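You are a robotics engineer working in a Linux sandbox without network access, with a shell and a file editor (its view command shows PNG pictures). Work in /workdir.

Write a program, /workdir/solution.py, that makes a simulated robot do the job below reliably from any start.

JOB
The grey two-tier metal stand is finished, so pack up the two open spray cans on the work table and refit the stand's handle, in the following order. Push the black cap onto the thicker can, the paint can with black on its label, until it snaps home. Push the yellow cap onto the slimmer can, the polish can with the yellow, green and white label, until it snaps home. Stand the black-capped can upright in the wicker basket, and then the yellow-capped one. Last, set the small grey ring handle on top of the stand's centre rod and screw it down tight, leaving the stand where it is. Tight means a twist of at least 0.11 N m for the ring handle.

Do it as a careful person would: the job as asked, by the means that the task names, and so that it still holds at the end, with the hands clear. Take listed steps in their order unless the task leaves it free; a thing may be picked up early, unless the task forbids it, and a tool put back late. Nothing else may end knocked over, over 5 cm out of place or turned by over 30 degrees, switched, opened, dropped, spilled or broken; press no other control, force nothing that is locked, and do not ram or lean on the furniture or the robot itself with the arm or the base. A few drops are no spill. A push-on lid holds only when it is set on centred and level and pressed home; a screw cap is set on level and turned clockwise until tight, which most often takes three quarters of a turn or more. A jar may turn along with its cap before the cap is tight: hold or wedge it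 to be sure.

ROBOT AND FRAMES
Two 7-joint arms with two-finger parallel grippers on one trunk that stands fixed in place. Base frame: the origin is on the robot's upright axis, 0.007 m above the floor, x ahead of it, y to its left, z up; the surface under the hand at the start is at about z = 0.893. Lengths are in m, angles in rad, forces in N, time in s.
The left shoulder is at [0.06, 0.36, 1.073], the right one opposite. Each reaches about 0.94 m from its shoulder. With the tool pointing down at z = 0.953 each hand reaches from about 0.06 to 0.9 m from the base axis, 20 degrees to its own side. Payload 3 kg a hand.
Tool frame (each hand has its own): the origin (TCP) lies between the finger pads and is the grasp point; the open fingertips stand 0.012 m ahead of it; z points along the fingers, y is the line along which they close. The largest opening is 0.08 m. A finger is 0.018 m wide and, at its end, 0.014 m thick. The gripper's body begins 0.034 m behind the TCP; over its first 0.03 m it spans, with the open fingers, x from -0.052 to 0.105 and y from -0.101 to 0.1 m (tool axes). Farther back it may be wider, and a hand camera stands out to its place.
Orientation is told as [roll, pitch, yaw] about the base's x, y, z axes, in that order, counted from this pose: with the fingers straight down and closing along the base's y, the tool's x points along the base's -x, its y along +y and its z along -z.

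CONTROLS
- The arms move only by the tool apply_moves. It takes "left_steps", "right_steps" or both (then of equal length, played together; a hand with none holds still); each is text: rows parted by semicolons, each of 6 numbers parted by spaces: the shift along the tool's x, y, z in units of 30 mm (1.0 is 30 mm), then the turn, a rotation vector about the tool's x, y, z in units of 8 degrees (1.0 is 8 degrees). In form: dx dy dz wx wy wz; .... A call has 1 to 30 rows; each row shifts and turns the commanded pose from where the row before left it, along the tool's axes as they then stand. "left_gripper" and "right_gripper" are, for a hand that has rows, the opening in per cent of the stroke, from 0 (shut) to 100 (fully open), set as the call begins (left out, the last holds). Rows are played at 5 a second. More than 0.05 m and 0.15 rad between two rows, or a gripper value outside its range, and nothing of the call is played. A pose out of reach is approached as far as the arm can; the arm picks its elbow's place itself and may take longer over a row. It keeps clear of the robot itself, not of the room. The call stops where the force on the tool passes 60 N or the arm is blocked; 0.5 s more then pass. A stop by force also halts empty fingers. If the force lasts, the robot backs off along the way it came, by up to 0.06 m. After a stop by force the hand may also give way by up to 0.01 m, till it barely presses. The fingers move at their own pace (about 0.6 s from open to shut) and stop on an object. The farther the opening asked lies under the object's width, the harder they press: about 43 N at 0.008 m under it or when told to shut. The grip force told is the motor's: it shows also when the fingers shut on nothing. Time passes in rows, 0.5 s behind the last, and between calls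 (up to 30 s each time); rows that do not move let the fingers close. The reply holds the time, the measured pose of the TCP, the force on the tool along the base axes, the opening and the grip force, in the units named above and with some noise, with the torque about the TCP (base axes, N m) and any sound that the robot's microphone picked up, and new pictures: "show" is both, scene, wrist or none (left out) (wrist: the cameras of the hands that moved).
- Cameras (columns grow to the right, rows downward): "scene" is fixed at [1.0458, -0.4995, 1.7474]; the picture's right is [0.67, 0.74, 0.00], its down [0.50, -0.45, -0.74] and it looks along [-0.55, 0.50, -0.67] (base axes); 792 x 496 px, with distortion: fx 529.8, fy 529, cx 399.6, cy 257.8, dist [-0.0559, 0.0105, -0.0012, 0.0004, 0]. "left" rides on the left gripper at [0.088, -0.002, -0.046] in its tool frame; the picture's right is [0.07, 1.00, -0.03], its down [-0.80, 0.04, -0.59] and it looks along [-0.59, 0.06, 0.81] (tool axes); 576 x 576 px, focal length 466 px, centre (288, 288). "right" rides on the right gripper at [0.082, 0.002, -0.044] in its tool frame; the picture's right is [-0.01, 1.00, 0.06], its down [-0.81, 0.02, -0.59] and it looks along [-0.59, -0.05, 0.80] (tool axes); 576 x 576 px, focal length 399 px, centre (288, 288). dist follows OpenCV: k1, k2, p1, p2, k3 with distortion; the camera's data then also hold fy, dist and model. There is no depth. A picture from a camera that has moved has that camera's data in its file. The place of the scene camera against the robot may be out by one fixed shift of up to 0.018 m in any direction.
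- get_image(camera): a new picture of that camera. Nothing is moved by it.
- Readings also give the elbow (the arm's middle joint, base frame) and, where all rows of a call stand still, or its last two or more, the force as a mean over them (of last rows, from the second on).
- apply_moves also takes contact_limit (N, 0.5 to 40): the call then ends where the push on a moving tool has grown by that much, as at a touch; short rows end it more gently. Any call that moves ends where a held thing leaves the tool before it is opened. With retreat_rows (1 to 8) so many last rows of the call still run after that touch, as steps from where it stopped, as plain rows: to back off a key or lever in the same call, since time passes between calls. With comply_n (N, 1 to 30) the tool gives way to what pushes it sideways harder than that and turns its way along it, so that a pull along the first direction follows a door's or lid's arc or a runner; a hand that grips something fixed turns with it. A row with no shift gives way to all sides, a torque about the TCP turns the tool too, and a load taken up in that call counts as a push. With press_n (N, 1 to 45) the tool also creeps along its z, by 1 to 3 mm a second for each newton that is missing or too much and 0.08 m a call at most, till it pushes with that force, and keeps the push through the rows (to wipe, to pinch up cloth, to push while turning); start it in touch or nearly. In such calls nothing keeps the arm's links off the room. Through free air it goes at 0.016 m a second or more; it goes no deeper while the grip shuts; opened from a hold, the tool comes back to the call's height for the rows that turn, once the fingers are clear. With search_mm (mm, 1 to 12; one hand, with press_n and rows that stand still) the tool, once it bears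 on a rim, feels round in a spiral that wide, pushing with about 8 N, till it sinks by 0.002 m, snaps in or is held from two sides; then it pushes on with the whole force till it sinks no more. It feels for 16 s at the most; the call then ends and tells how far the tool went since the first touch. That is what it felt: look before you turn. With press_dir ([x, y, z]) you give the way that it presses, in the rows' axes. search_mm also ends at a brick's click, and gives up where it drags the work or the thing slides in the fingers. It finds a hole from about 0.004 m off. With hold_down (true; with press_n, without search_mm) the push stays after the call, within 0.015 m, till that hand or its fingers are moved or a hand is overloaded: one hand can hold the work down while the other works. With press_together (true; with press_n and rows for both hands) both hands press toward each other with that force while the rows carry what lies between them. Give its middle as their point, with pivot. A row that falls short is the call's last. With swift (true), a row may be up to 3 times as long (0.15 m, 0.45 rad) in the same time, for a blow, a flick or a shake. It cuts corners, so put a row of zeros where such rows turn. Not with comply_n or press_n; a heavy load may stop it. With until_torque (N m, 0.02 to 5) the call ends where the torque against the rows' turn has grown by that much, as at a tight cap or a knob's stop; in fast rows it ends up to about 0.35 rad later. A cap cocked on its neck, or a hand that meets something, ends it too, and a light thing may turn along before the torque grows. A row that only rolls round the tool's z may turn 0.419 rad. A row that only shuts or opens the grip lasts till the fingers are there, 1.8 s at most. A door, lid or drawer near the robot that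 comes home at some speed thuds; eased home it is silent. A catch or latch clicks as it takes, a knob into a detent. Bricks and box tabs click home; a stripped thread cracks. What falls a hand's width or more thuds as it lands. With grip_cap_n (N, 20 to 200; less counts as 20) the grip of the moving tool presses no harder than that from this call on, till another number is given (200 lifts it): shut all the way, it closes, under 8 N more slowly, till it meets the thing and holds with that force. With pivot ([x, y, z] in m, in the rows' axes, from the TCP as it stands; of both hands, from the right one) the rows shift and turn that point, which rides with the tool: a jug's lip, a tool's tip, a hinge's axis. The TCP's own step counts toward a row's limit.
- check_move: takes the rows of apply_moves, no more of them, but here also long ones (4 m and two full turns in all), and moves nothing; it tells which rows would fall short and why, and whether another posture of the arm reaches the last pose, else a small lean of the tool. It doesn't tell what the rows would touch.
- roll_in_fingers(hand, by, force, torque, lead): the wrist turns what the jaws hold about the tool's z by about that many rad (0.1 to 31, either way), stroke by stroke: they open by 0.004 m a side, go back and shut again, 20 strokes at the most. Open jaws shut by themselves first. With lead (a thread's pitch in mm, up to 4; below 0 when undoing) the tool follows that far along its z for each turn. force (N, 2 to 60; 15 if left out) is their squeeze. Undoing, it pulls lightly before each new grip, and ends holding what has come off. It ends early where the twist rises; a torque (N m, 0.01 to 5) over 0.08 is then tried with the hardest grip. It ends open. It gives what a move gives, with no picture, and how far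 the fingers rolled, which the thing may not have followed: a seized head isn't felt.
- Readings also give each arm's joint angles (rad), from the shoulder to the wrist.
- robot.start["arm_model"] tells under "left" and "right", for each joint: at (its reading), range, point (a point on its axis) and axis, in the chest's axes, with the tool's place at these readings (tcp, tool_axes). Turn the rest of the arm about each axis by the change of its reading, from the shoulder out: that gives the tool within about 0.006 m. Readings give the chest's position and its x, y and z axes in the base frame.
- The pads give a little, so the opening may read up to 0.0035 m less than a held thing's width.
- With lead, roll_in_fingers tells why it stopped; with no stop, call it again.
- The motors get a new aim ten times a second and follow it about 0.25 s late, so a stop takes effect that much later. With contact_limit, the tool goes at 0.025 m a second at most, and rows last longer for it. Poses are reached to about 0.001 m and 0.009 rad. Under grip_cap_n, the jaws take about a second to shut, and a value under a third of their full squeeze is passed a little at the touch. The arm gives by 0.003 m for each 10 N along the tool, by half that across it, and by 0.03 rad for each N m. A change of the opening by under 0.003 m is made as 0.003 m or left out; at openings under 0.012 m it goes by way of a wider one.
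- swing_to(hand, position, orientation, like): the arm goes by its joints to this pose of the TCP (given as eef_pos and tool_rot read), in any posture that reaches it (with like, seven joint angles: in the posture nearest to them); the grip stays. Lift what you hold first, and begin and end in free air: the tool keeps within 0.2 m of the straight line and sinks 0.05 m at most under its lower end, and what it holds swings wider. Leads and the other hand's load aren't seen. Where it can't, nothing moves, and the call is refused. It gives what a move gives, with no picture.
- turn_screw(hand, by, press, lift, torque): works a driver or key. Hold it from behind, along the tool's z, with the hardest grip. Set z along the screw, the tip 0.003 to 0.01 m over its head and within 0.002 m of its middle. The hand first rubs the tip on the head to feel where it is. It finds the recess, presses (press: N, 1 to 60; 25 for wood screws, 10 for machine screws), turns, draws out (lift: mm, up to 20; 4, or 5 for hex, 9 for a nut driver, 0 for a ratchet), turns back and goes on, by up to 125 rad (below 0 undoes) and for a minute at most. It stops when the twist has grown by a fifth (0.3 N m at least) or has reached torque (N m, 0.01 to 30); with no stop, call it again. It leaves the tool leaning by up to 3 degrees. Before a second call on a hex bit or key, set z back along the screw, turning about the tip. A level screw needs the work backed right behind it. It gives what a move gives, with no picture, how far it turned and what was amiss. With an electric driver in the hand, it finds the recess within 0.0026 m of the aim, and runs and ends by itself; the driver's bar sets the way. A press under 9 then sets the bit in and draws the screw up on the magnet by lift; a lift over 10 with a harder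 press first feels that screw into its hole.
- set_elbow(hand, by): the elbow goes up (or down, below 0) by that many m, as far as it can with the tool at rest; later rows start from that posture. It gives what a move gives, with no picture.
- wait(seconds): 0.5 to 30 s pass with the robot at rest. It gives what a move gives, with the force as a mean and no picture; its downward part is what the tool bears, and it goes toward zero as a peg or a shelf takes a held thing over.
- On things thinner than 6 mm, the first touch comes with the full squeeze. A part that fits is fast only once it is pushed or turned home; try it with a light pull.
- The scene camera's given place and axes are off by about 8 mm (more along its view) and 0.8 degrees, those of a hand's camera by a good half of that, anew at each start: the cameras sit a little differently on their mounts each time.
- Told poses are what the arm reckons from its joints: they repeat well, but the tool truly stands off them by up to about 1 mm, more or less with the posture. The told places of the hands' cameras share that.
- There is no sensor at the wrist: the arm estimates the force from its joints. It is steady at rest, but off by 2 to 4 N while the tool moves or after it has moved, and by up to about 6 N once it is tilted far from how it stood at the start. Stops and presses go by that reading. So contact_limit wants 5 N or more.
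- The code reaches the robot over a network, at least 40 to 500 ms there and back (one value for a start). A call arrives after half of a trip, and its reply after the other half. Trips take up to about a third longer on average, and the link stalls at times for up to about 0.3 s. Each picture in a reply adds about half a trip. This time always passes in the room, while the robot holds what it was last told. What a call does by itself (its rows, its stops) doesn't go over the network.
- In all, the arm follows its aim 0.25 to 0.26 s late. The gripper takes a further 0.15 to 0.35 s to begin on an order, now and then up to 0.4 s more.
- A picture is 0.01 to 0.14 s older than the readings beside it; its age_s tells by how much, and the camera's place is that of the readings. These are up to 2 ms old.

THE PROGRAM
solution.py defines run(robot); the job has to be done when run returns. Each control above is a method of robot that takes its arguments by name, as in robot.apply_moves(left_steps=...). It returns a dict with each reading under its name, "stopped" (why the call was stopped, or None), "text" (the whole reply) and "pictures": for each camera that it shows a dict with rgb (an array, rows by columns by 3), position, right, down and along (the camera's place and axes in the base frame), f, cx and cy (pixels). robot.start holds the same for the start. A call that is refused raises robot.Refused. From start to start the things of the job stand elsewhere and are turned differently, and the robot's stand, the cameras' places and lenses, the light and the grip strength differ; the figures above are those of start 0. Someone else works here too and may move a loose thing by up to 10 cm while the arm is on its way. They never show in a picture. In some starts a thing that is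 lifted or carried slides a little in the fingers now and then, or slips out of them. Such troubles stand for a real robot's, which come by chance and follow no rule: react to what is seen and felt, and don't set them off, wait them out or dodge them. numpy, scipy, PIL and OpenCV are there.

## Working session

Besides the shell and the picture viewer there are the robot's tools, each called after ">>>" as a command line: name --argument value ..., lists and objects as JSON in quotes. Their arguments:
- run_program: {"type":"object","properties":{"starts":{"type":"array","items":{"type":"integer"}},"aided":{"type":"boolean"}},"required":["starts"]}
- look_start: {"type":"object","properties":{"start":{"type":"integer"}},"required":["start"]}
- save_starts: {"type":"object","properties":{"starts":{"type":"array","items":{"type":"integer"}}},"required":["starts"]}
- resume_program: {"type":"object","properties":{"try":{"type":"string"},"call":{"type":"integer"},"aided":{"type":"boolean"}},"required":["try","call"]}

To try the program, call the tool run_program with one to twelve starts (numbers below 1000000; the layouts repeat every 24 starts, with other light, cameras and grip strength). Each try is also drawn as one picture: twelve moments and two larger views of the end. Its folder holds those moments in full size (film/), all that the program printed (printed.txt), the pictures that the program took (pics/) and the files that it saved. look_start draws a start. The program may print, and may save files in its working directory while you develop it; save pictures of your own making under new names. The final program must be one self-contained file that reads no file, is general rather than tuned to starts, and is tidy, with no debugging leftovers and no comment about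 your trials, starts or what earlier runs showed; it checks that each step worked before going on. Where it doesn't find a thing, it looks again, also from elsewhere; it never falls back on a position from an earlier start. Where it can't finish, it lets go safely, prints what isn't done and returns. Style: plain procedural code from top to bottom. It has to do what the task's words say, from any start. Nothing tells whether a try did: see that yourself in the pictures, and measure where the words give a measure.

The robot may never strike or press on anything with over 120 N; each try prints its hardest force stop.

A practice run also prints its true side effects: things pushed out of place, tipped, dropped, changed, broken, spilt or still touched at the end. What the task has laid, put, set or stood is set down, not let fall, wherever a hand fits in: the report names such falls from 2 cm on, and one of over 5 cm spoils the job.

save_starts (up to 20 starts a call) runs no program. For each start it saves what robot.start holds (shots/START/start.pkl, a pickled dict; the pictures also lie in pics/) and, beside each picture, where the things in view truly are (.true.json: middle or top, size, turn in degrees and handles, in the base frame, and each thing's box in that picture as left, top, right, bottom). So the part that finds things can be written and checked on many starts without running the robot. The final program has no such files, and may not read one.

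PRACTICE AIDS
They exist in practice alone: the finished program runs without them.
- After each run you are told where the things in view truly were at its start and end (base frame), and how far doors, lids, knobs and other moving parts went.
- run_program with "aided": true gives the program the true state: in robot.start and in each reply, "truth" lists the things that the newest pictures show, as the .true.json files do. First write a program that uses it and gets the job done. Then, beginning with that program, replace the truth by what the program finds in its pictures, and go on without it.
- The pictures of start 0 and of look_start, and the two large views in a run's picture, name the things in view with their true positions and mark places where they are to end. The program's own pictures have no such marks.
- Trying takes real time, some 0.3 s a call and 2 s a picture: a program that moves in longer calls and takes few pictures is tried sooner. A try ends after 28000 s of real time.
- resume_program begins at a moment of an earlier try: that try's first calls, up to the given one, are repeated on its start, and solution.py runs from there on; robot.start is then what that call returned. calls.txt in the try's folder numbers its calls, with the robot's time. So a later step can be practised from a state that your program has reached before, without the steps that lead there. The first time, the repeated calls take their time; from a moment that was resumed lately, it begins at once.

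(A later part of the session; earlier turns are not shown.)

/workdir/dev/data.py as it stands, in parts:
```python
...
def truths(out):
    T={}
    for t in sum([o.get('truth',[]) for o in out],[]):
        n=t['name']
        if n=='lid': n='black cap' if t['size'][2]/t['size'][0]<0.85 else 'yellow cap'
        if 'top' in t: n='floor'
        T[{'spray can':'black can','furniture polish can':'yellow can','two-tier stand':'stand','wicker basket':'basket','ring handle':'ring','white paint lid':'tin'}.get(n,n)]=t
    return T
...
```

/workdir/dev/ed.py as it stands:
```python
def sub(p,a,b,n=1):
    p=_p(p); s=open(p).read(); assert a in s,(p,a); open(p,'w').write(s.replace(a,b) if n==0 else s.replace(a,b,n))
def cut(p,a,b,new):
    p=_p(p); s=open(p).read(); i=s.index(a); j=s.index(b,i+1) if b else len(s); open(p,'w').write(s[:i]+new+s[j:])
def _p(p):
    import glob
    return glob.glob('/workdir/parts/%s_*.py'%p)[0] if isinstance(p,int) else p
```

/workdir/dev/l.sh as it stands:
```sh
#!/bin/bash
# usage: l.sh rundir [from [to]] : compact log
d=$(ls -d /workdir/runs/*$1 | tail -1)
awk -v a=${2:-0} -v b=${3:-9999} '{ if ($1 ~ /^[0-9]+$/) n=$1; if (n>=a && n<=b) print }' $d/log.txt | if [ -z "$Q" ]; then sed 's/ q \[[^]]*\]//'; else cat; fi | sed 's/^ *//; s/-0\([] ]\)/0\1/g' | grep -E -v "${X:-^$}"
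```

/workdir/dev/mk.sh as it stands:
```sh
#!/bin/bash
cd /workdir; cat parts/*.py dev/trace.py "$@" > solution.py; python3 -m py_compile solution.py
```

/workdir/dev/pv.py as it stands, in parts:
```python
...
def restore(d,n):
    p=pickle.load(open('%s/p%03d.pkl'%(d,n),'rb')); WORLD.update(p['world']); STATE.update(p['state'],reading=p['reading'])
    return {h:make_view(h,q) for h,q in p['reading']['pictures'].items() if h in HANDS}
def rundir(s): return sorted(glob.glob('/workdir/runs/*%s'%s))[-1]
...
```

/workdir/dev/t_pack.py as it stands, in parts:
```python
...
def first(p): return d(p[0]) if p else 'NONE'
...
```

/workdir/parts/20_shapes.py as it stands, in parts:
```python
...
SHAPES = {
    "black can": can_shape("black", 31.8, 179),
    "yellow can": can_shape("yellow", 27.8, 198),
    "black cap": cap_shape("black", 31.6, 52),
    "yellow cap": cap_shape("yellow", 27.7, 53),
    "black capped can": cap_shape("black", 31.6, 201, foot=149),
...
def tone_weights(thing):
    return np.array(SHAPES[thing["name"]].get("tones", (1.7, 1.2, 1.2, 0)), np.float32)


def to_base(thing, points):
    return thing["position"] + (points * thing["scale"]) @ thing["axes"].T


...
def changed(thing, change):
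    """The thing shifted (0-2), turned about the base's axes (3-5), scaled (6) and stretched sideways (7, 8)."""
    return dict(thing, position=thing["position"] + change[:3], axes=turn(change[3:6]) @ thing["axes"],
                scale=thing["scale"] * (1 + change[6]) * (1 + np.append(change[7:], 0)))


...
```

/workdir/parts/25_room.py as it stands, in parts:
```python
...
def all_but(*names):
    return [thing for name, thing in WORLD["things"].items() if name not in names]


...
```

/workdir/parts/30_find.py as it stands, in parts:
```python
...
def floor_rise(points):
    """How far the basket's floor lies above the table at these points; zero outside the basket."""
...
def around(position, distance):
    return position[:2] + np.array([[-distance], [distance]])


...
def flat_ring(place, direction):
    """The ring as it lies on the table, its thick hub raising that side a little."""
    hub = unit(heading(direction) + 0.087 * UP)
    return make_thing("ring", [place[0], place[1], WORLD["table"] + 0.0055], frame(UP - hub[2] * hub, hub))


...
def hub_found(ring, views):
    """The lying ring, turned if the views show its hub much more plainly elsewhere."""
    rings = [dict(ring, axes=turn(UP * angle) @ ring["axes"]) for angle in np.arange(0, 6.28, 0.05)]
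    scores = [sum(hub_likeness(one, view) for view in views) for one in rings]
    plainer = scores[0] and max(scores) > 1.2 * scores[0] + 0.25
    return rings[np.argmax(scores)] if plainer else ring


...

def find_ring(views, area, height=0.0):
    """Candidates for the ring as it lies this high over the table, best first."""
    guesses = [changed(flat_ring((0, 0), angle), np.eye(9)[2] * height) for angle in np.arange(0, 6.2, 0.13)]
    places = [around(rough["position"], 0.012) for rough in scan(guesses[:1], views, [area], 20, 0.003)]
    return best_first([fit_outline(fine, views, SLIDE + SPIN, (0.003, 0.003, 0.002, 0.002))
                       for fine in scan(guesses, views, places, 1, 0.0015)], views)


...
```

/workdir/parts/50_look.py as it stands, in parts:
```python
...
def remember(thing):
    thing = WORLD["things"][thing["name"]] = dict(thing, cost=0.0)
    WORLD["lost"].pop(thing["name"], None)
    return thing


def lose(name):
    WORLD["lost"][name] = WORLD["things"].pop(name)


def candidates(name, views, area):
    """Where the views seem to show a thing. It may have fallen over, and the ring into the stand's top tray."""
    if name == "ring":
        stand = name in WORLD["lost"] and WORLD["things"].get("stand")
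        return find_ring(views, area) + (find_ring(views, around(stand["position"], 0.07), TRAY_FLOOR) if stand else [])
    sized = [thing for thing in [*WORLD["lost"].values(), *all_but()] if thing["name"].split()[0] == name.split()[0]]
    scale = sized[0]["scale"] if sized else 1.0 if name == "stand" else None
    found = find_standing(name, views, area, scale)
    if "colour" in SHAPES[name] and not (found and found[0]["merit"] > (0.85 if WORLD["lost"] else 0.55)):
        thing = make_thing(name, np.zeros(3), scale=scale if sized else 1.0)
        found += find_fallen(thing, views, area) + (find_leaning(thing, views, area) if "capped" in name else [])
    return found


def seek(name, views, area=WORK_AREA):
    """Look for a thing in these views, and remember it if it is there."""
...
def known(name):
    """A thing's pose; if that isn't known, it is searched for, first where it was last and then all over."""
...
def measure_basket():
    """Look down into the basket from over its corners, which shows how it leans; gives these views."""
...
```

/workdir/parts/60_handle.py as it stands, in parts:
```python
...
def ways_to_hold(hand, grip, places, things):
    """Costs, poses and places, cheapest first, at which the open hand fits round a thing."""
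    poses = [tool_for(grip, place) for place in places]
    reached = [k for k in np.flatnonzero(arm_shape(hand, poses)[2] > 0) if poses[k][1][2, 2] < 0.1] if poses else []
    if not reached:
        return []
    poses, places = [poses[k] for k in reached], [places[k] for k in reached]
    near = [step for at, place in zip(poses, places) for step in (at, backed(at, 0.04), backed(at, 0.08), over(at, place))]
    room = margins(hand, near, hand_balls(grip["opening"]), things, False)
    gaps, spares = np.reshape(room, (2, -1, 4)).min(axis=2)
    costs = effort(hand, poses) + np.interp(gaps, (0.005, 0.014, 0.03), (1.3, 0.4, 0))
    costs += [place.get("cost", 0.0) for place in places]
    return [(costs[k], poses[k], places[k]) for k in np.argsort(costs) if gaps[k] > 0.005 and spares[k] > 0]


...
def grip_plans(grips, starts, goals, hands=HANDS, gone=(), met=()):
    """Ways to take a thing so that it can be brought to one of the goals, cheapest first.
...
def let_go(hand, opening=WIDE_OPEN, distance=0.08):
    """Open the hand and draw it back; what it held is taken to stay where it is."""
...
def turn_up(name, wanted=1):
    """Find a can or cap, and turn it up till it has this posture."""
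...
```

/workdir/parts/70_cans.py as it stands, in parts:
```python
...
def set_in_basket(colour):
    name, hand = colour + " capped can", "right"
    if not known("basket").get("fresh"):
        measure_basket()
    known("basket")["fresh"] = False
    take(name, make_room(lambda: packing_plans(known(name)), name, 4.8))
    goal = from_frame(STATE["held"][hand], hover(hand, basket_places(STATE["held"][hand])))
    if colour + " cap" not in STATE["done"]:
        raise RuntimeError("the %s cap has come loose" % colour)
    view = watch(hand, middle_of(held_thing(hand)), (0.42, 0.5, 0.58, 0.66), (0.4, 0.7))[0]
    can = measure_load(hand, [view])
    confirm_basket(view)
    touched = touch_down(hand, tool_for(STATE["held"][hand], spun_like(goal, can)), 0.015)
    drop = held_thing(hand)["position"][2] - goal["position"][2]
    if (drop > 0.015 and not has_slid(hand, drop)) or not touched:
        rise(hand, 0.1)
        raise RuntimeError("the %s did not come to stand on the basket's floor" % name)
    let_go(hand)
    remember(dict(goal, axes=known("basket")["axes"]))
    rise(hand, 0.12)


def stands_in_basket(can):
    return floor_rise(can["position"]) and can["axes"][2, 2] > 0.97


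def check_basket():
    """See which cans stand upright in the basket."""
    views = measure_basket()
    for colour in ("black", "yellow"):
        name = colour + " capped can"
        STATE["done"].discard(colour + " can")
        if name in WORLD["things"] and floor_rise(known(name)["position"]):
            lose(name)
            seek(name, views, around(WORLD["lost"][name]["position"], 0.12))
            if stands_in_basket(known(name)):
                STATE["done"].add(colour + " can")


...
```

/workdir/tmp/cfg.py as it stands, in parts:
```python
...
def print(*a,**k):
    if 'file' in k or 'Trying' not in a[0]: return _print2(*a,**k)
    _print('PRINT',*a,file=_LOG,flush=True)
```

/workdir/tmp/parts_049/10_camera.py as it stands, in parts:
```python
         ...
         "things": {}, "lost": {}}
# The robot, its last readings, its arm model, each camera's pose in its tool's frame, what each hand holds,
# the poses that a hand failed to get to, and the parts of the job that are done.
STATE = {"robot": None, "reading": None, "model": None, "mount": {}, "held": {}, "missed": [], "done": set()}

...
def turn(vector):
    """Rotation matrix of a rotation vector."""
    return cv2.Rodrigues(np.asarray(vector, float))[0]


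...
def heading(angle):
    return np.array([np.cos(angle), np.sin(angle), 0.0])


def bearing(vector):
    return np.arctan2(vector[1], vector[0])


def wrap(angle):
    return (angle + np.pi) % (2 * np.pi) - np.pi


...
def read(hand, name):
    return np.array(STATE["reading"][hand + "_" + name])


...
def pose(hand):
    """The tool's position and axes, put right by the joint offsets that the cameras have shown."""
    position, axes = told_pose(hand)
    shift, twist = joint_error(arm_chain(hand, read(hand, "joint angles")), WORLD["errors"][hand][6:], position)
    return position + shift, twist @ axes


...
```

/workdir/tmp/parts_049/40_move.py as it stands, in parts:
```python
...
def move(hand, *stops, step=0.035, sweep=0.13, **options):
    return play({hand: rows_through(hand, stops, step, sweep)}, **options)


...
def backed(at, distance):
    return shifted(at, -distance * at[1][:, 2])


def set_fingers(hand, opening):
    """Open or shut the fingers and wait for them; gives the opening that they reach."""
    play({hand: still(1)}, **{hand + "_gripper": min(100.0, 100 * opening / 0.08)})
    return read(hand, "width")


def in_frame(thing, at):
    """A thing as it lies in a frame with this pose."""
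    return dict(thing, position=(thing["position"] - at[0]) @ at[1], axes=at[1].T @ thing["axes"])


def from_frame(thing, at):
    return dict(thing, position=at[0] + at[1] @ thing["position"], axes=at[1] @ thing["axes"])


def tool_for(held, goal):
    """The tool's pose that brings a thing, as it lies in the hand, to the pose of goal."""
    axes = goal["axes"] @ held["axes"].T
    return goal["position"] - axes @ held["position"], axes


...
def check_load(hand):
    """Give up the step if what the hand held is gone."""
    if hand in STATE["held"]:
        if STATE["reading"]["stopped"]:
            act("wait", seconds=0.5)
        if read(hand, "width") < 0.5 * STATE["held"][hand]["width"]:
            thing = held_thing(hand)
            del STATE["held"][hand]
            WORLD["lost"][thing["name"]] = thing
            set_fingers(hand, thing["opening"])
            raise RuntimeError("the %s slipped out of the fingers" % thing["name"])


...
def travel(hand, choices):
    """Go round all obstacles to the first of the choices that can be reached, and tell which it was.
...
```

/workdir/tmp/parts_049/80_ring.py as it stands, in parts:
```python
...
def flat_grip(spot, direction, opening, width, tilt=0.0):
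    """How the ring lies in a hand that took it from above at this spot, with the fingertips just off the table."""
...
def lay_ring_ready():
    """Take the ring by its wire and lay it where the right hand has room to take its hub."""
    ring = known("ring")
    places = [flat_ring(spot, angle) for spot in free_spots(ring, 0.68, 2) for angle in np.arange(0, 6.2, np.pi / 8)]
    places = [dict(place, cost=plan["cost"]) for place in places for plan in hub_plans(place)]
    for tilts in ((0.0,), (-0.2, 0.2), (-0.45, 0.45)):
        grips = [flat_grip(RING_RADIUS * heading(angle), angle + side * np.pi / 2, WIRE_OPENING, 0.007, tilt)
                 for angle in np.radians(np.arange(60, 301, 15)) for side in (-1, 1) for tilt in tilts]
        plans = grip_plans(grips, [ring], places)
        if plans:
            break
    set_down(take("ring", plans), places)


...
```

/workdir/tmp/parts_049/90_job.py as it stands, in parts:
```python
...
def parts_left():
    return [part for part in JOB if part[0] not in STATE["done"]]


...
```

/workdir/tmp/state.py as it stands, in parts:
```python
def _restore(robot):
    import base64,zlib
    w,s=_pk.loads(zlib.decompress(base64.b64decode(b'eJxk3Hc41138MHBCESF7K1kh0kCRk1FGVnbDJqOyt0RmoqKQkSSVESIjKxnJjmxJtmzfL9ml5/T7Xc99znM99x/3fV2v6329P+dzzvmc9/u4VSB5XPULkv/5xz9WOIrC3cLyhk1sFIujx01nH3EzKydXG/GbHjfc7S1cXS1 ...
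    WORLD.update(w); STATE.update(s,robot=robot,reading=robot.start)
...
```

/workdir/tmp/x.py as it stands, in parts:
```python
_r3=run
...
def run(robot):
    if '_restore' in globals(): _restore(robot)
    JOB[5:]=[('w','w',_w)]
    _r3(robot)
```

```bash
cd /workdir/dev && cat > e_.py <<'E'
from ed import *
cut(80,'    for tilts in ((0.0,), (-0.2','        plans = grip_plans(grips, [ring], places)','''    for tilts, skews in (([0], [0]), ([-0.2, 0.2], [0]), ([-0.35, 0.45], [0]), ([-0.35, -0.2, 0.45], [-0.5, 0.5])):
        grips = [flat_grip((RING_RADIUS - 0.004 * abs(skew)) * heading(angle), angle + side * np.pi / 2 + skew,
                           WIRE_OPENING, 0.007, tilt)
                 for angle, side, tilt, skew in itertools.product(np.radians(range(60, 301, 15)), (-1, 1), tilts, skews)]
''')
sub(10,'''# The robot, its last readings, its arm model, each camera's pose in its tool's frame, what each hand holds,
# the poses that a hand failed to get to, and the parts of the job that are done.
STATE = {"robot": None, "reading": None, "model": None, "mount": {}, "held": {}, "missed": [], "done": set()}''','''# The robot, its last readings, its arm model, each camera's pose in its tool's frame, what each hand holds, the poses
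# that a hand failed to get to, the basket as it stood before anything fell, and the parts of the job that are done.
STATE = {"robot": None, "reading": None, "model": None, "mount": {}, "held": {}, "missed": [], "unshaken": None,
         "done": set()}''')
sub(40,'''            WORLD["lost"][thing["name"]] = thing
''','''            WORLD["lost"][thing["name"]] = thing
            STATE["unshaken"] = STATE["unshaken"] or WORLD["things"].get("basket")
''')
sub(70,'''    if not known("basket").get("fresh"):
        measure_basket()
    known("basket")["fresh"] = False
''','''    known("basket")["fresh"] = False
''')
cut(70,'def check_basket',None,'''def rim_grips(basket):
    """How the basket lies in a hand that pinches its rim from above."""
    length, width = BASKET_CORE + 0.033
    spots = [(side * length, 0, np.pi / 2) for side in (-1, 1)]
    spots += [(along, side * width, 0) for along in (-0.08, 0, 0.08) for side in (-1, 1)]
    poses = [(to_base(basket, np.array([x, y, 0.12])), basket["axes"] @ turn(UP * (spin + half)) @ DOWNWARD)
             for x, y, spin in spots for half in (0, np.pi)]
    return [dict(in_frame(basket, at), opening=0.05) for at in poses]


def draw_basket_back(contents):
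    """If a fall has knocked the basket well out of its place, draw it back by its rim; tells whether it did."""
    basket, home, hand = known("basket"), STATE["unshaken"], "right"
    shift = (home["position"] - basket["position"]) * [1, 1, 0]
    angle = wrap(2 * bearing(home["axes"][:, 0]) - 2 * bearing(basket["axes"][:, 0])) / 2
    goal = changed(basket, 0.75 * np.array([*shift, 0, 0, angle, 0, 0, 0]))
    plans = grip_plans(rim_grips(basket), [basket], [goal], (hand,), met=contents)
    if not plans or (np.linalg.norm(shift) < 0.035 and abs(angle) < 0.35):
        return False
    set_fingers(hand, plans[0]["grip"]["opening"])
    plan = plans[travel(hand, [[backed(plan["pose"], 0.06), plan["pose"]] for plan in plans])]
    STATE["unshaken"] = None
    move(hand, plan["pose"], step=0.01, contact_limit=8)
    if set_fingers(hand, 0.0) > 0.003:
        riders = [in_frame(known(name), pose(hand)) for name in ["basket"] + contents]
        move(hand, tool_for(riders[0], goal), step=0.003, sweep=0.015, contact_limit=25)
        for thing in riders:
            remember(from_frame(thing, pose(hand)))
    let_go(hand, plan["grip"]["opening"])
    return True


def check_basket():
    """See how the basket stands, and which cans stand upright in it."""
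    known("basket")
    contents = [thing["name"] for thing in all_but() if "capped" in thing["name"] and floor_rise(thing["position"])]
    views = measure_basket()
    STATE["done"] -= {"black can", "yellow can"}
    for name in contents:
        lose(name)
        seek(name, views, around(WORLD["lost"][name]["position"], 0.12))
        if stands_in_basket(known(name)):
            STATE["done"].add(name.replace("capped ", ""))
    if STATE["unshaken"] and draw_basket_back(contents):
        check_basket()


def pack_can(colour):
    name = colour + " capped can"
    turn_up(name)
    if not known("basket").get("fresh"):
        check_basket()
    if parts_left()[0][0] == colour + " can":
        if not stands_in_basket(known(name)):
            set_in_basket(colour)
        check_basket()
        if colour + " can" not in STATE["done"]:
            raise RuntimeError("the %s does not stand in the basket" % name)


''')
E
python3 e_.py; cat resume.py; cat ../tmp/x.py; cat inject.py
```

```text
# usage: resume.py rundir picture-call  -> writes tmp/state.py that restores WORLD/STATE as of that picture
import sys,glob,pickle,base64,zlib
d=sorted(glob.glob('/workdir/runs/*%s'%sys.argv[1]))[-1]
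p=pickle.load(open('%s/p%03d.pkl'%(d,int(sys.argv[2])),'rb'))
b=base64.b64encode(zlib.compress(pickle.dumps((p['world'],p['state']))))
open('/workdir/tmp/state.py','w').write('''
def _restore(robot):
    import base64,zlib
    w,s=_pk.loads(zlib.decompress(base64.b64decode(%r)))
    WORLD.update(w); STATE.update(s,robot=robot,reading=robot.start)
def _t(*names,cam='right'):
    T=_truths(STATE['robot'].get_image(camera=cam))
    _log('         TRUE',*['%%s %%s tilt %%s yaw %%s'%%(n,_f(T[n]['centre']),T[n]['tilt'],T[n]['yaw']) for n in names if n in T])
    return T
'''%b)
_r3=run
def _b():
    T=_truths(STATE['robot'].get_image(camera='scene'))
    B=T['basket']; b=np.array(T['floor']['top']); y=np.radians(T['floor']['yaw']); R=np.array([[np.cos(y),-np.sin(y)],[np.sin(y),np.cos(y)]])
    print('t%.0f'%STATE['reading']['t'],_f(b),T['floor']['yaw'],_f((np.array(B['centre'])-b)[:2]@R/0.053,100),*[_f((np.array(T[c]['centre'])-b)[:2]@R) for c in('black can','yellow can') if c in T])
def _w():
    for k in range(3):
        _b(); act('wait',seconds=30)
    _b(); STATE['done'].add('w')
def run(robot):
    if '_restore' in globals(): _restore(robot)
    JOB[5:]=[('w','w',_w)]
    _r3(robot)


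# ================= dev only: let loads fall on purpose, to practise the recovery
_go=go; _DROP={}; _RNG=[None]
def go(hand,*stops,**o):
    name=STATE['held'].get(hand,{}).get('name'); f=_sys._getframe(1); names=[]
    while f: names.append(f.f_code.co_name); f=f.f_back
    key=name if name!='ring' else 'ring '+hand
    if names[0]=='travel' and _DROP.get(key) and not {'stand_up','put_aside'}&set(names):
        _DROP[key]-=1
        rows=rows_through(hand,stops,o.get('step',0.035),0.13); k=int(_RNG[0].uniform(*_SPAN)*len(rows))
        if k: play({hand:rows[:k]})
        play({hand:rows[k:k+4]},**{hand+'_gripper':min(100,100*(read(hand,'width')+0.012)/0.08)})
        _log('      DROP',name,'%d/%d'%(k,len(rows)))
        set_fingers(hand,0.0); check_load(hand)
    return _go(hand,*stops,**o)
_run2=run
def run(robot):
    _RNG[0]=np.random.default_rng(int(abs(sum(robot.start['left_eef_pos'])+sum(robot.start['pictures']['scene']['position']))*1e5))
    _setup(_RNG[0]); _run2(robot)
```

```bash
cd /workdir/dev && cat > e_.py <<'E'
from ed import *
sub(70,'''    plans = grip_plans(rim_grips(basket), [basket], [goal], (hand,), met=contents)
    if not plans or (np.linalg.norm(shift) < 0.035 and abs(angle) < 0.35):
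''','''    knocked = np.linalg.norm(shift) > 0.035 or abs(angle) > 0.35
    plans = grip_plans(rim_grips(basket), [basket], [goal], (hand,), met=contents) if knocked else []
    if not plans:
''')
E
python3 e_.py; cd ..; cat > dev/rs.sh <<'E'
#!/bin/bash
# usage: rs.sh run picturecall [python statement run after restoring] : builds a resume program
cd /workdir; python3 dev/resume.py $1 $2
printf '_r3=run\ndef run(robot):\n    _restore(robot)\n    %s\n    _r3(robot)\n' "${3:-pass}" > tmp/x.py
dev/mk.sh tmp/state.py tmp/x.py
E
chmod +x dev/rs.sh; grep -E "look<set_down" runs/049_start167/log.txt | cut -c1-60; dev/rs.sh 049_start134 239
```

```text
134 t351 look<set_down<make_room r [686 -131 1020] [-0 0 140
172 t435 look<set_down<turn_up r [561 -26 1017] [-1 81 140] 
245 t618 look<set_down<put_aside r [607 19 1076] [0 70 -90] 
```

>>> resume_program --try "049_start134" --call 239 --aided true

```text
start 134: the program ran to its end; ended at 849 s after 118 calls; force stops 0; side effects: none; picture: runs/051_start134/film.png
truly, at the start (base frame, m): spray can middle [0.972, -0.248, 0.986], turned -48.0 degrees; furniture polish can middle [0.809, 0.014, 0.997], turned 105.0 degrees; wicker basket top [0.62, -0.65, 0.924], turned 86.0 degrees; two-tier stand middle [0.643, 0.297, 1.047], turned -5.0 degrees
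truly, at the end (base frame, m): spray can middle [0.67, -0.585, 1.005], turned 35.0 degrees; furniture polish can middle [0.604, -0.672, 1.028], turned 71.0 degrees; wicker basket top [0.62, -0.65, 0.924], turned 86.0 degrees; two-tier stand middle [0.643, 0.297, 1.047], turned -5.0 degrees; ring handle middle [0.67, 0.322, 1.109], turned -18.0 degrees
Giving up, since the ring was not found.
Not done: set the ring handle on the stand's rod.
Not done: screw the ring handle down tight.
```

```bash
cd /workdir; dev/l.sh 051_start134 0 24 | cut -c1-130 | grep -v "go<"; cd dev; python3 pv.py 051_start134 3 0.7 $(grep -E " look<" ../runs/051_start134/log.txt | sed -n 4,6p | awk '{printf "%s ", $1}')
```

```text
3 t562 look<look_round<known l [514 439 1281] [5 1 -59] F [-2 0 -1] Tz-0.08 w40.0
6 t566 look<look_round<known l [527 307 1268] [-2 10 -3] F [0 1 -1] Tz-0.06 w40.0
9 t570 look<look_round<known l [502 168 1280] [5 1 31] F [-1 1 0] Tz-0.08 w40.0
12 t586 look<look_round<known l [588 347 1305] [5 1 -59] F [1 1 0] Tz-0.11 w40.0
15 t590 look<look_round<known l [609 298 1292] [-2 10 -3] F [-1 1 0] Tz-0.03 w40.0
18 t594 look<look_round<known l [593 241 1305] [5 1 32] F [-1 1 0] Tz0.05 w40.0
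21 t611 look<look_round<known l [522 363 1282] [0 1 -62] F [1 0 0] Tz0.00 w40.0
24 t614 look<look_round<known l [501 218 1266] [6 10 -28] F [-1 1 0] Tz-0.08 w40.0
```

View /workdir/tmp/a.png

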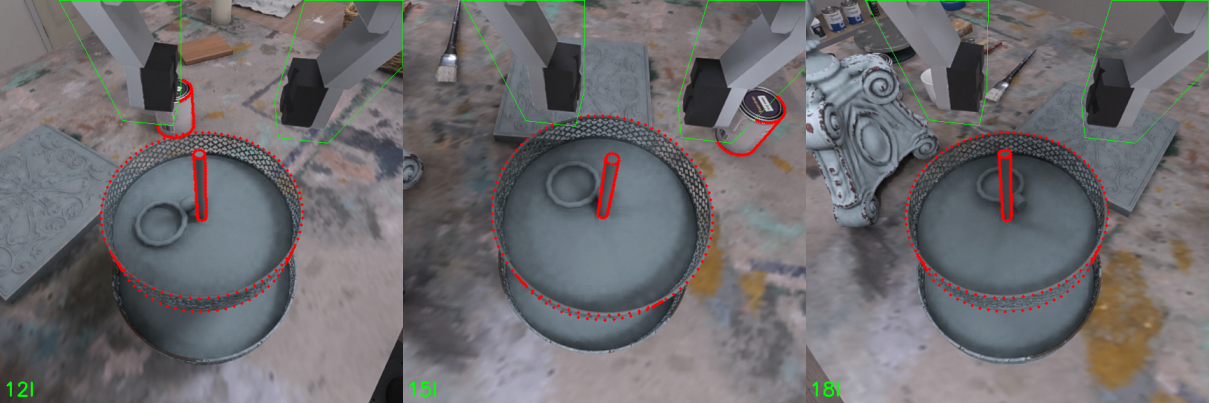

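```bash
cd /workdir/dev; sed -n '/^def tone_weights/,/^def /p' ../parts/20_shapes.py; cat > e_.py <<'E'
from ed import *
import re
s=open('/workdir/parts/20_shapes.py').read()
s=s.replace('SHAPES[thing["name"]].get("tones",','{**SHAPES[thing["name"]], **thing}.get("tones",'); open('/workdir/parts/20_shapes.py','w').write(s)
cut(30,'def find_ring','    places =','''def find_ring(views, area, height=0.0, **look):
    """Candidates for the ring as it lies this high over the table, best first."""
    guesses = [dict(changed(flat_ring((0, 0), angle), np.eye(9)[2] * height), **look) for angle in np.arange(0, 6.2, 0.13)]
''')
E
python3 e_.py; cat > t_r3.py <<'E'
from pv import *
d=rundir('051_start134'); V=[list(restore(d,n).values())[0] for n in (12,15,18)]; st=known('stand')
print(truths([STATE['reading']])['ring'], WORLD['table'])
for h in (0.206,0.209):
 for w in (0.5,1,2,3):
    C=find_ring(V,around(st['position'],0.07),h,tones=(w,1,1,0)); print(h,w,*['%.2f %s %s'%(c['merit'],np.round(c['position'][:2],3),np.round(c['support'],2)) for c in C[:2]],np.round(C[0]['axes'][:,0],2),np.round(hub_found(C[0],V)['axes'][:,0],2))
E
python3 t_r3.py
```

```text
def tone_weights(thing):
    return np.array(SHAPES[thing["name"]].get("tones", (1.7, 1.2, 1.2, 0)), np.float32)


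def to_base(thing, points):
{'name': 'ring handle', 'centre': [0.67, 0.322, 1.109], 'size': [0.057, 0.016, 0.07], 'yaw': -18.0, 'tilt': 95, 'foot_top_z': [1.097, 1.12]} 0.8964029843455134
0.206 0.5 0.47 [0.673 0.328] [0.47 0.46 0.2 ] 0.19 [0.66  0.228] [0.24 0.15 0.06] [-0.7  -0.7   0.09] [-0.23 -0.97  0.09]
0.206 1 0.64 [0.673 0.328] [0.54 0.73 0.41] 0.25 [0.704 0.264] [0.28 0.22 0.15] [-0.62 -0.78  0.09] [0.84 0.53 0.09]
0.206 2 0.70 [0.673 0.328] [0.64 0.77 0.6 ] 0.29 [0.665 0.235] [0.33 0.25 0.14] [-0.33 -0.94  0.09] [-0.33 -0.94  0.09]
0.206 3 0.72 [0.673 0.328] [0.67 0.76 0.62] 0.29 [0.713 0.312] [0.28 0.26 0.29] [-0.33 -0.94  0.09] [-0.33 -0.94  0.09]
0.209 0.5 0.46 [0.672 0.328] [0.45 0.47 0.3 ] 0.19 [0.684 0.239] [0.2  0.19 0.11] [-0.53 -0.84  0.09] [-0.26 -0.96  0.09]
0.209 1 0.57 [0.671 0.328] [0.47 0.68 0.47] 0.26 [0.667 0.235] [0.33 0.2  0.08] [-0.61 -0.79  0.09] [-0.26 -0.96  0.09]
0.209 2 0.65 [0.671 0.328] [0.51 0.73 0.56] 0.29 [0.662 0.237] [0.34 0.23 0.16] [-0.61 -0.79  0.09] [-0.26 -0.96  0.09]
0.209 3 0.64 [0.671 0.328] [0.63 0.64 0.62] 0.34 [0.698 0.267] [0.37 0.31 0.25] [-0.33 -0.94  0.09] [-0.33 -0.94  0.09]
```

```bash
cd /workdir/dev; cat > e_.py <<'E'
from ed import *
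cut(30,'def find_ring','    places =','''def find_ring(views, area, in_tray=False):
    """Candidates for the lying ring, best first. In the stand's top tray, which has its colour, only shade shows it."""
    guesses = [flat_ring((0, 0), angle) for angle in np.arange(0, 6.2, 0.13)]
    if in_tray:
        guesses = [dict(guess, position=guess["position"] + UP * TRAY_FLOOR, tones=(2.5, 1, 1, 0)) for guess in guesses]
''')
sub(50,'''around(stand["position"], 0.07), TRAY_FLOOR) if''','''around(stand["position"], 0.07), True) if''')
E
python3 e_.py; cd ..; dev/rs.sh 049_start134 239
```

```text
(no output)
```

>>> resume_program --try "049_start134" --call 239 --aided true

```text
start 134: the program ran to its end; ended at 622 s after 20 calls; force stops 0; side effects: none; picture: runs/052_start134/film.png
truly, at the start (base frame, m): spray can middle [0.972, -0.248, 0.986], turned -48.0 degrees; furniture polish can middle [0.809, 0.014, 0.997], turned 105.0 degrees; wicker basket top [0.62, -0.65, 0.924], turned 86.0 degrees; two-tier stand middle [0.643, 0.297, 1.047], turned -5.0 degrees
truly, at the end (base frame, m): spray can middle [0.67, -0.585, 1.005], turned 35.0 degrees; furniture polish can middle [0.604, -0.672, 1.028], turned 71.0 degrees; wicker basket top [0.62, -0.65, 0.924], turned 86.0 degrees; two-tier stand middle [0.643, 0.297, 1.047], turned -5.0 degrees; ring handle middle [0.67, 0.322, 1.109], turned -18.0 degrees
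Trying again, since no hand can get at the ring.
Trying again, since no hand can get at the ring.
Trying again, since no hand can get at the ring.
Trying again, since no hand can get at the ring.
Trying again, since no hand can get at the ring.
Trying again, since no hand can get at the ring.
Trying again, since no hand can get at the ring.
Trying again, since no hand can get at the ring.
Trying again, since no hand can get at the ring.
Trying again, since no hand can get at the ring.
Trying again, since no hand can get at the ring.
Trying again, since no hand can get at the ring.
Trying again, since no hand can get at the ring.
Trying again, since no hand can get at the ring.
Trying again, since no hand can get at the ring.
Trying again, since no hand can get at the ring.
Not done: set the ring handle on the stand's rod.
Not done: screw the ring handle down tight.
```

```bash
cd /workdir; dev/rs.sh 049_start167 172 "STATE['unshaken']=WORLD['things']['basket']; del JOB[5:]"
```

```text
(no output)
```

>>> resume_program --try "049_start167" --call 172 --aided true

```text
start 167: the program ran to its end; ended at 700 s after 112 calls; force stops 0; side effects: none; picture: runs/053_start167/film.png
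truly, at the start (base frame, m): spray can middle [0.833, -0.074, 0.997], turned 140.0 degrees; furniture polish can middle [0.624, 0.134, 1.002], turned 23.0 degrees; wicker basket top [0.672, -0.492, 0.93], turned 77.0 degrees; two-tier stand middle [0.563, 0.419, 1.055], turned 97.0 degrees; white paint lid middle [0.808, 0.234, 1.002], turned 85.0 degrees
truly, at the end (base frame, m): spray can middle [0.732, -0.462, 1.016], turned 32.0 degrees; furniture polish can middle [0.665, -0.511, 1.029], turned -16.0 degrees; wicker basket top [0.675, -0.513, 0.931], turned 75.0 degrees; two-tier stand middle [0.563, 0.419, 1.055], turned 97.0 degrees; lid middle [0.672, -0.504, 1.121], turned 23.0 degrees
```

```bash
cd /workdir; dev/rs.sh 049_start167 389
```

```text
(no output)
```

>>> resume_program --try "049_start167" --call 389 --aided true

```text
start 167: the program ran to its end; ended at 1011 s after 33 calls; force stops 0; side effects: wicker basket was pushed out of place; picture: runs/054_start167/film.png
truly, at the start (base frame, m): spray can middle [0.833, -0.074, 0.997], turned 140.0 degrees; furniture polish can middle [0.624, 0.134, 1.002], turned 23.0 degrees; wicker basket top [0.672, -0.492, 0.93], turned 77.0 degrees; two-tier stand middle [0.563, 0.419, 1.055], turned 97.0 degrees; white paint lid middle [0.808, 0.234, 1.002], turned 85.0 degrees
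truly, at the end (base frame, m): spray can middle [0.715, -0.445, 1.013], turned 75.0 degrees; furniture polish can middle [0.782, -0.47, 1.014], turned -53.0 degrees; wicker basket top [0.673, -0.563, 0.935], turned 65.0 degrees; two-tier stand middle [0.563, 0.419, 1.055], turned 97.0 degrees
Trying again, since no hand can get at the ring.
Trying again, since no hand can get at the ring.
Trying again, since no hand can get at the ring.
Trying again, since no hand can get at the ring.
Trying again, since no hand can get at the ring.
Trying again, since no hand can get at the ring.
Trying again, since no hand can get at the ring.
Trying again, since no hand can get at the ring.
Trying again, since no hand can get at the ring.
Trying again, since no hand can get at the ring.
Trying again, since no hand can get at the ring.
Trying again, since no hand can get at the ring.
Trying again, since no hand can get at the ring.
Trying again, since no hand can get at the ring.
Trying again, since no hand can get at the ring.
Trying again, since no hand can get at the ring.
Not done: set the ring handle on the stand's rod.
Not done: screw the ring handle down tight.
```

```bash
cd /workdir; dev/rs.sh 049_start122 187 "global take, make_room; _k=take; _m=make_room; take=lambda *a: globals().update(take=_k); make_room=lambda *a: globals().update(make_room=_m); set_in_basket('yellow'); del JOB[5:]"
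```

```text
(no output)
```

>>> resume_program --try "049_start122" --call 187 --aided true

```text
start 122: the program ran to its end; ended at 581 s after 33 calls; force stops 0; side effects: none; picture: runs/055_start122/film.png
truly, at the start (base frame, m): spray can middle [0.905, -0.229, 1.0], turned -53.0 degrees; furniture polish can middle [0.891, -0.093, 1.006], turned 41.0 degrees; wicker basket top [0.649, -0.576, 0.936], turned 55.0 degrees; two-tier stand middle [0.649, 0.356, 1.057], turned 100.0 degrees
truly, at the end (base frame, m): spray can middle [0.746, -0.516, 1.017], turned -66.0 degrees; furniture polish can middle [0.607, -0.611, 1.041], turned 104.0 degrees; wicker basket top [0.649, -0.576, 0.936], turned 55.0 degrees; two-tier stand middle [0.649, 0.356, 1.057], turned 100.0 degrees; lid middle [0.616, -0.605, 1.135], turned 52.0 degrees
Giving up, since list index out of range.
```

```bash
cd /workdir && ls parts dev runs | tail -80 && wc -l parts/*.py
```

```text
040_start14
040_start15
040_start16
040_start17
040_start18
040_start19
040_start20
040_start21
040_start22
040_start97
041_start23
041_start24
041_start25
041_start26
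041_start27
041_start28
041_start29
041_start30
041_start31
041_start32
041_start33
041_start34
042_start100
042_start101
042_start102
042_start103
042_start104
042_start105
042_start106
042_start107
042_start35
042_start54
042_start55
042_start56
043_start107
044_start107
045_start108
045_start109
045_start110
045_start111
045_start112
045_start113
045_start114
045_start115
045_start116
045_start117
045_start118
045_start119
046_start119
047_start122
047_start128
047_start132
047_start133
047_start134
047_start138
047_start143
047_start146
047_start156
047_start162
047_start167
047_start191
048_start134
049_start120
049_start121
049_start122
049_start123
049_start124
049_start125
049_start126
049_start127
049_start129
049_start130
049_start134
049_start167
050_start167
051_start134
052_start134
053_start167
054_start167
055_start122
   242 parts/10_camera.py
   209 parts/20_shapes.py
   248 parts/25_room.py
   291 parts/30_find.py
   199 parts/40_move.py
   219 parts/50_look.py
   339 parts/60_handle.py
   228 parts/70_cans.py
   209 parts/80_ring.py
    74 parts/90_job.py
  2258 total
```

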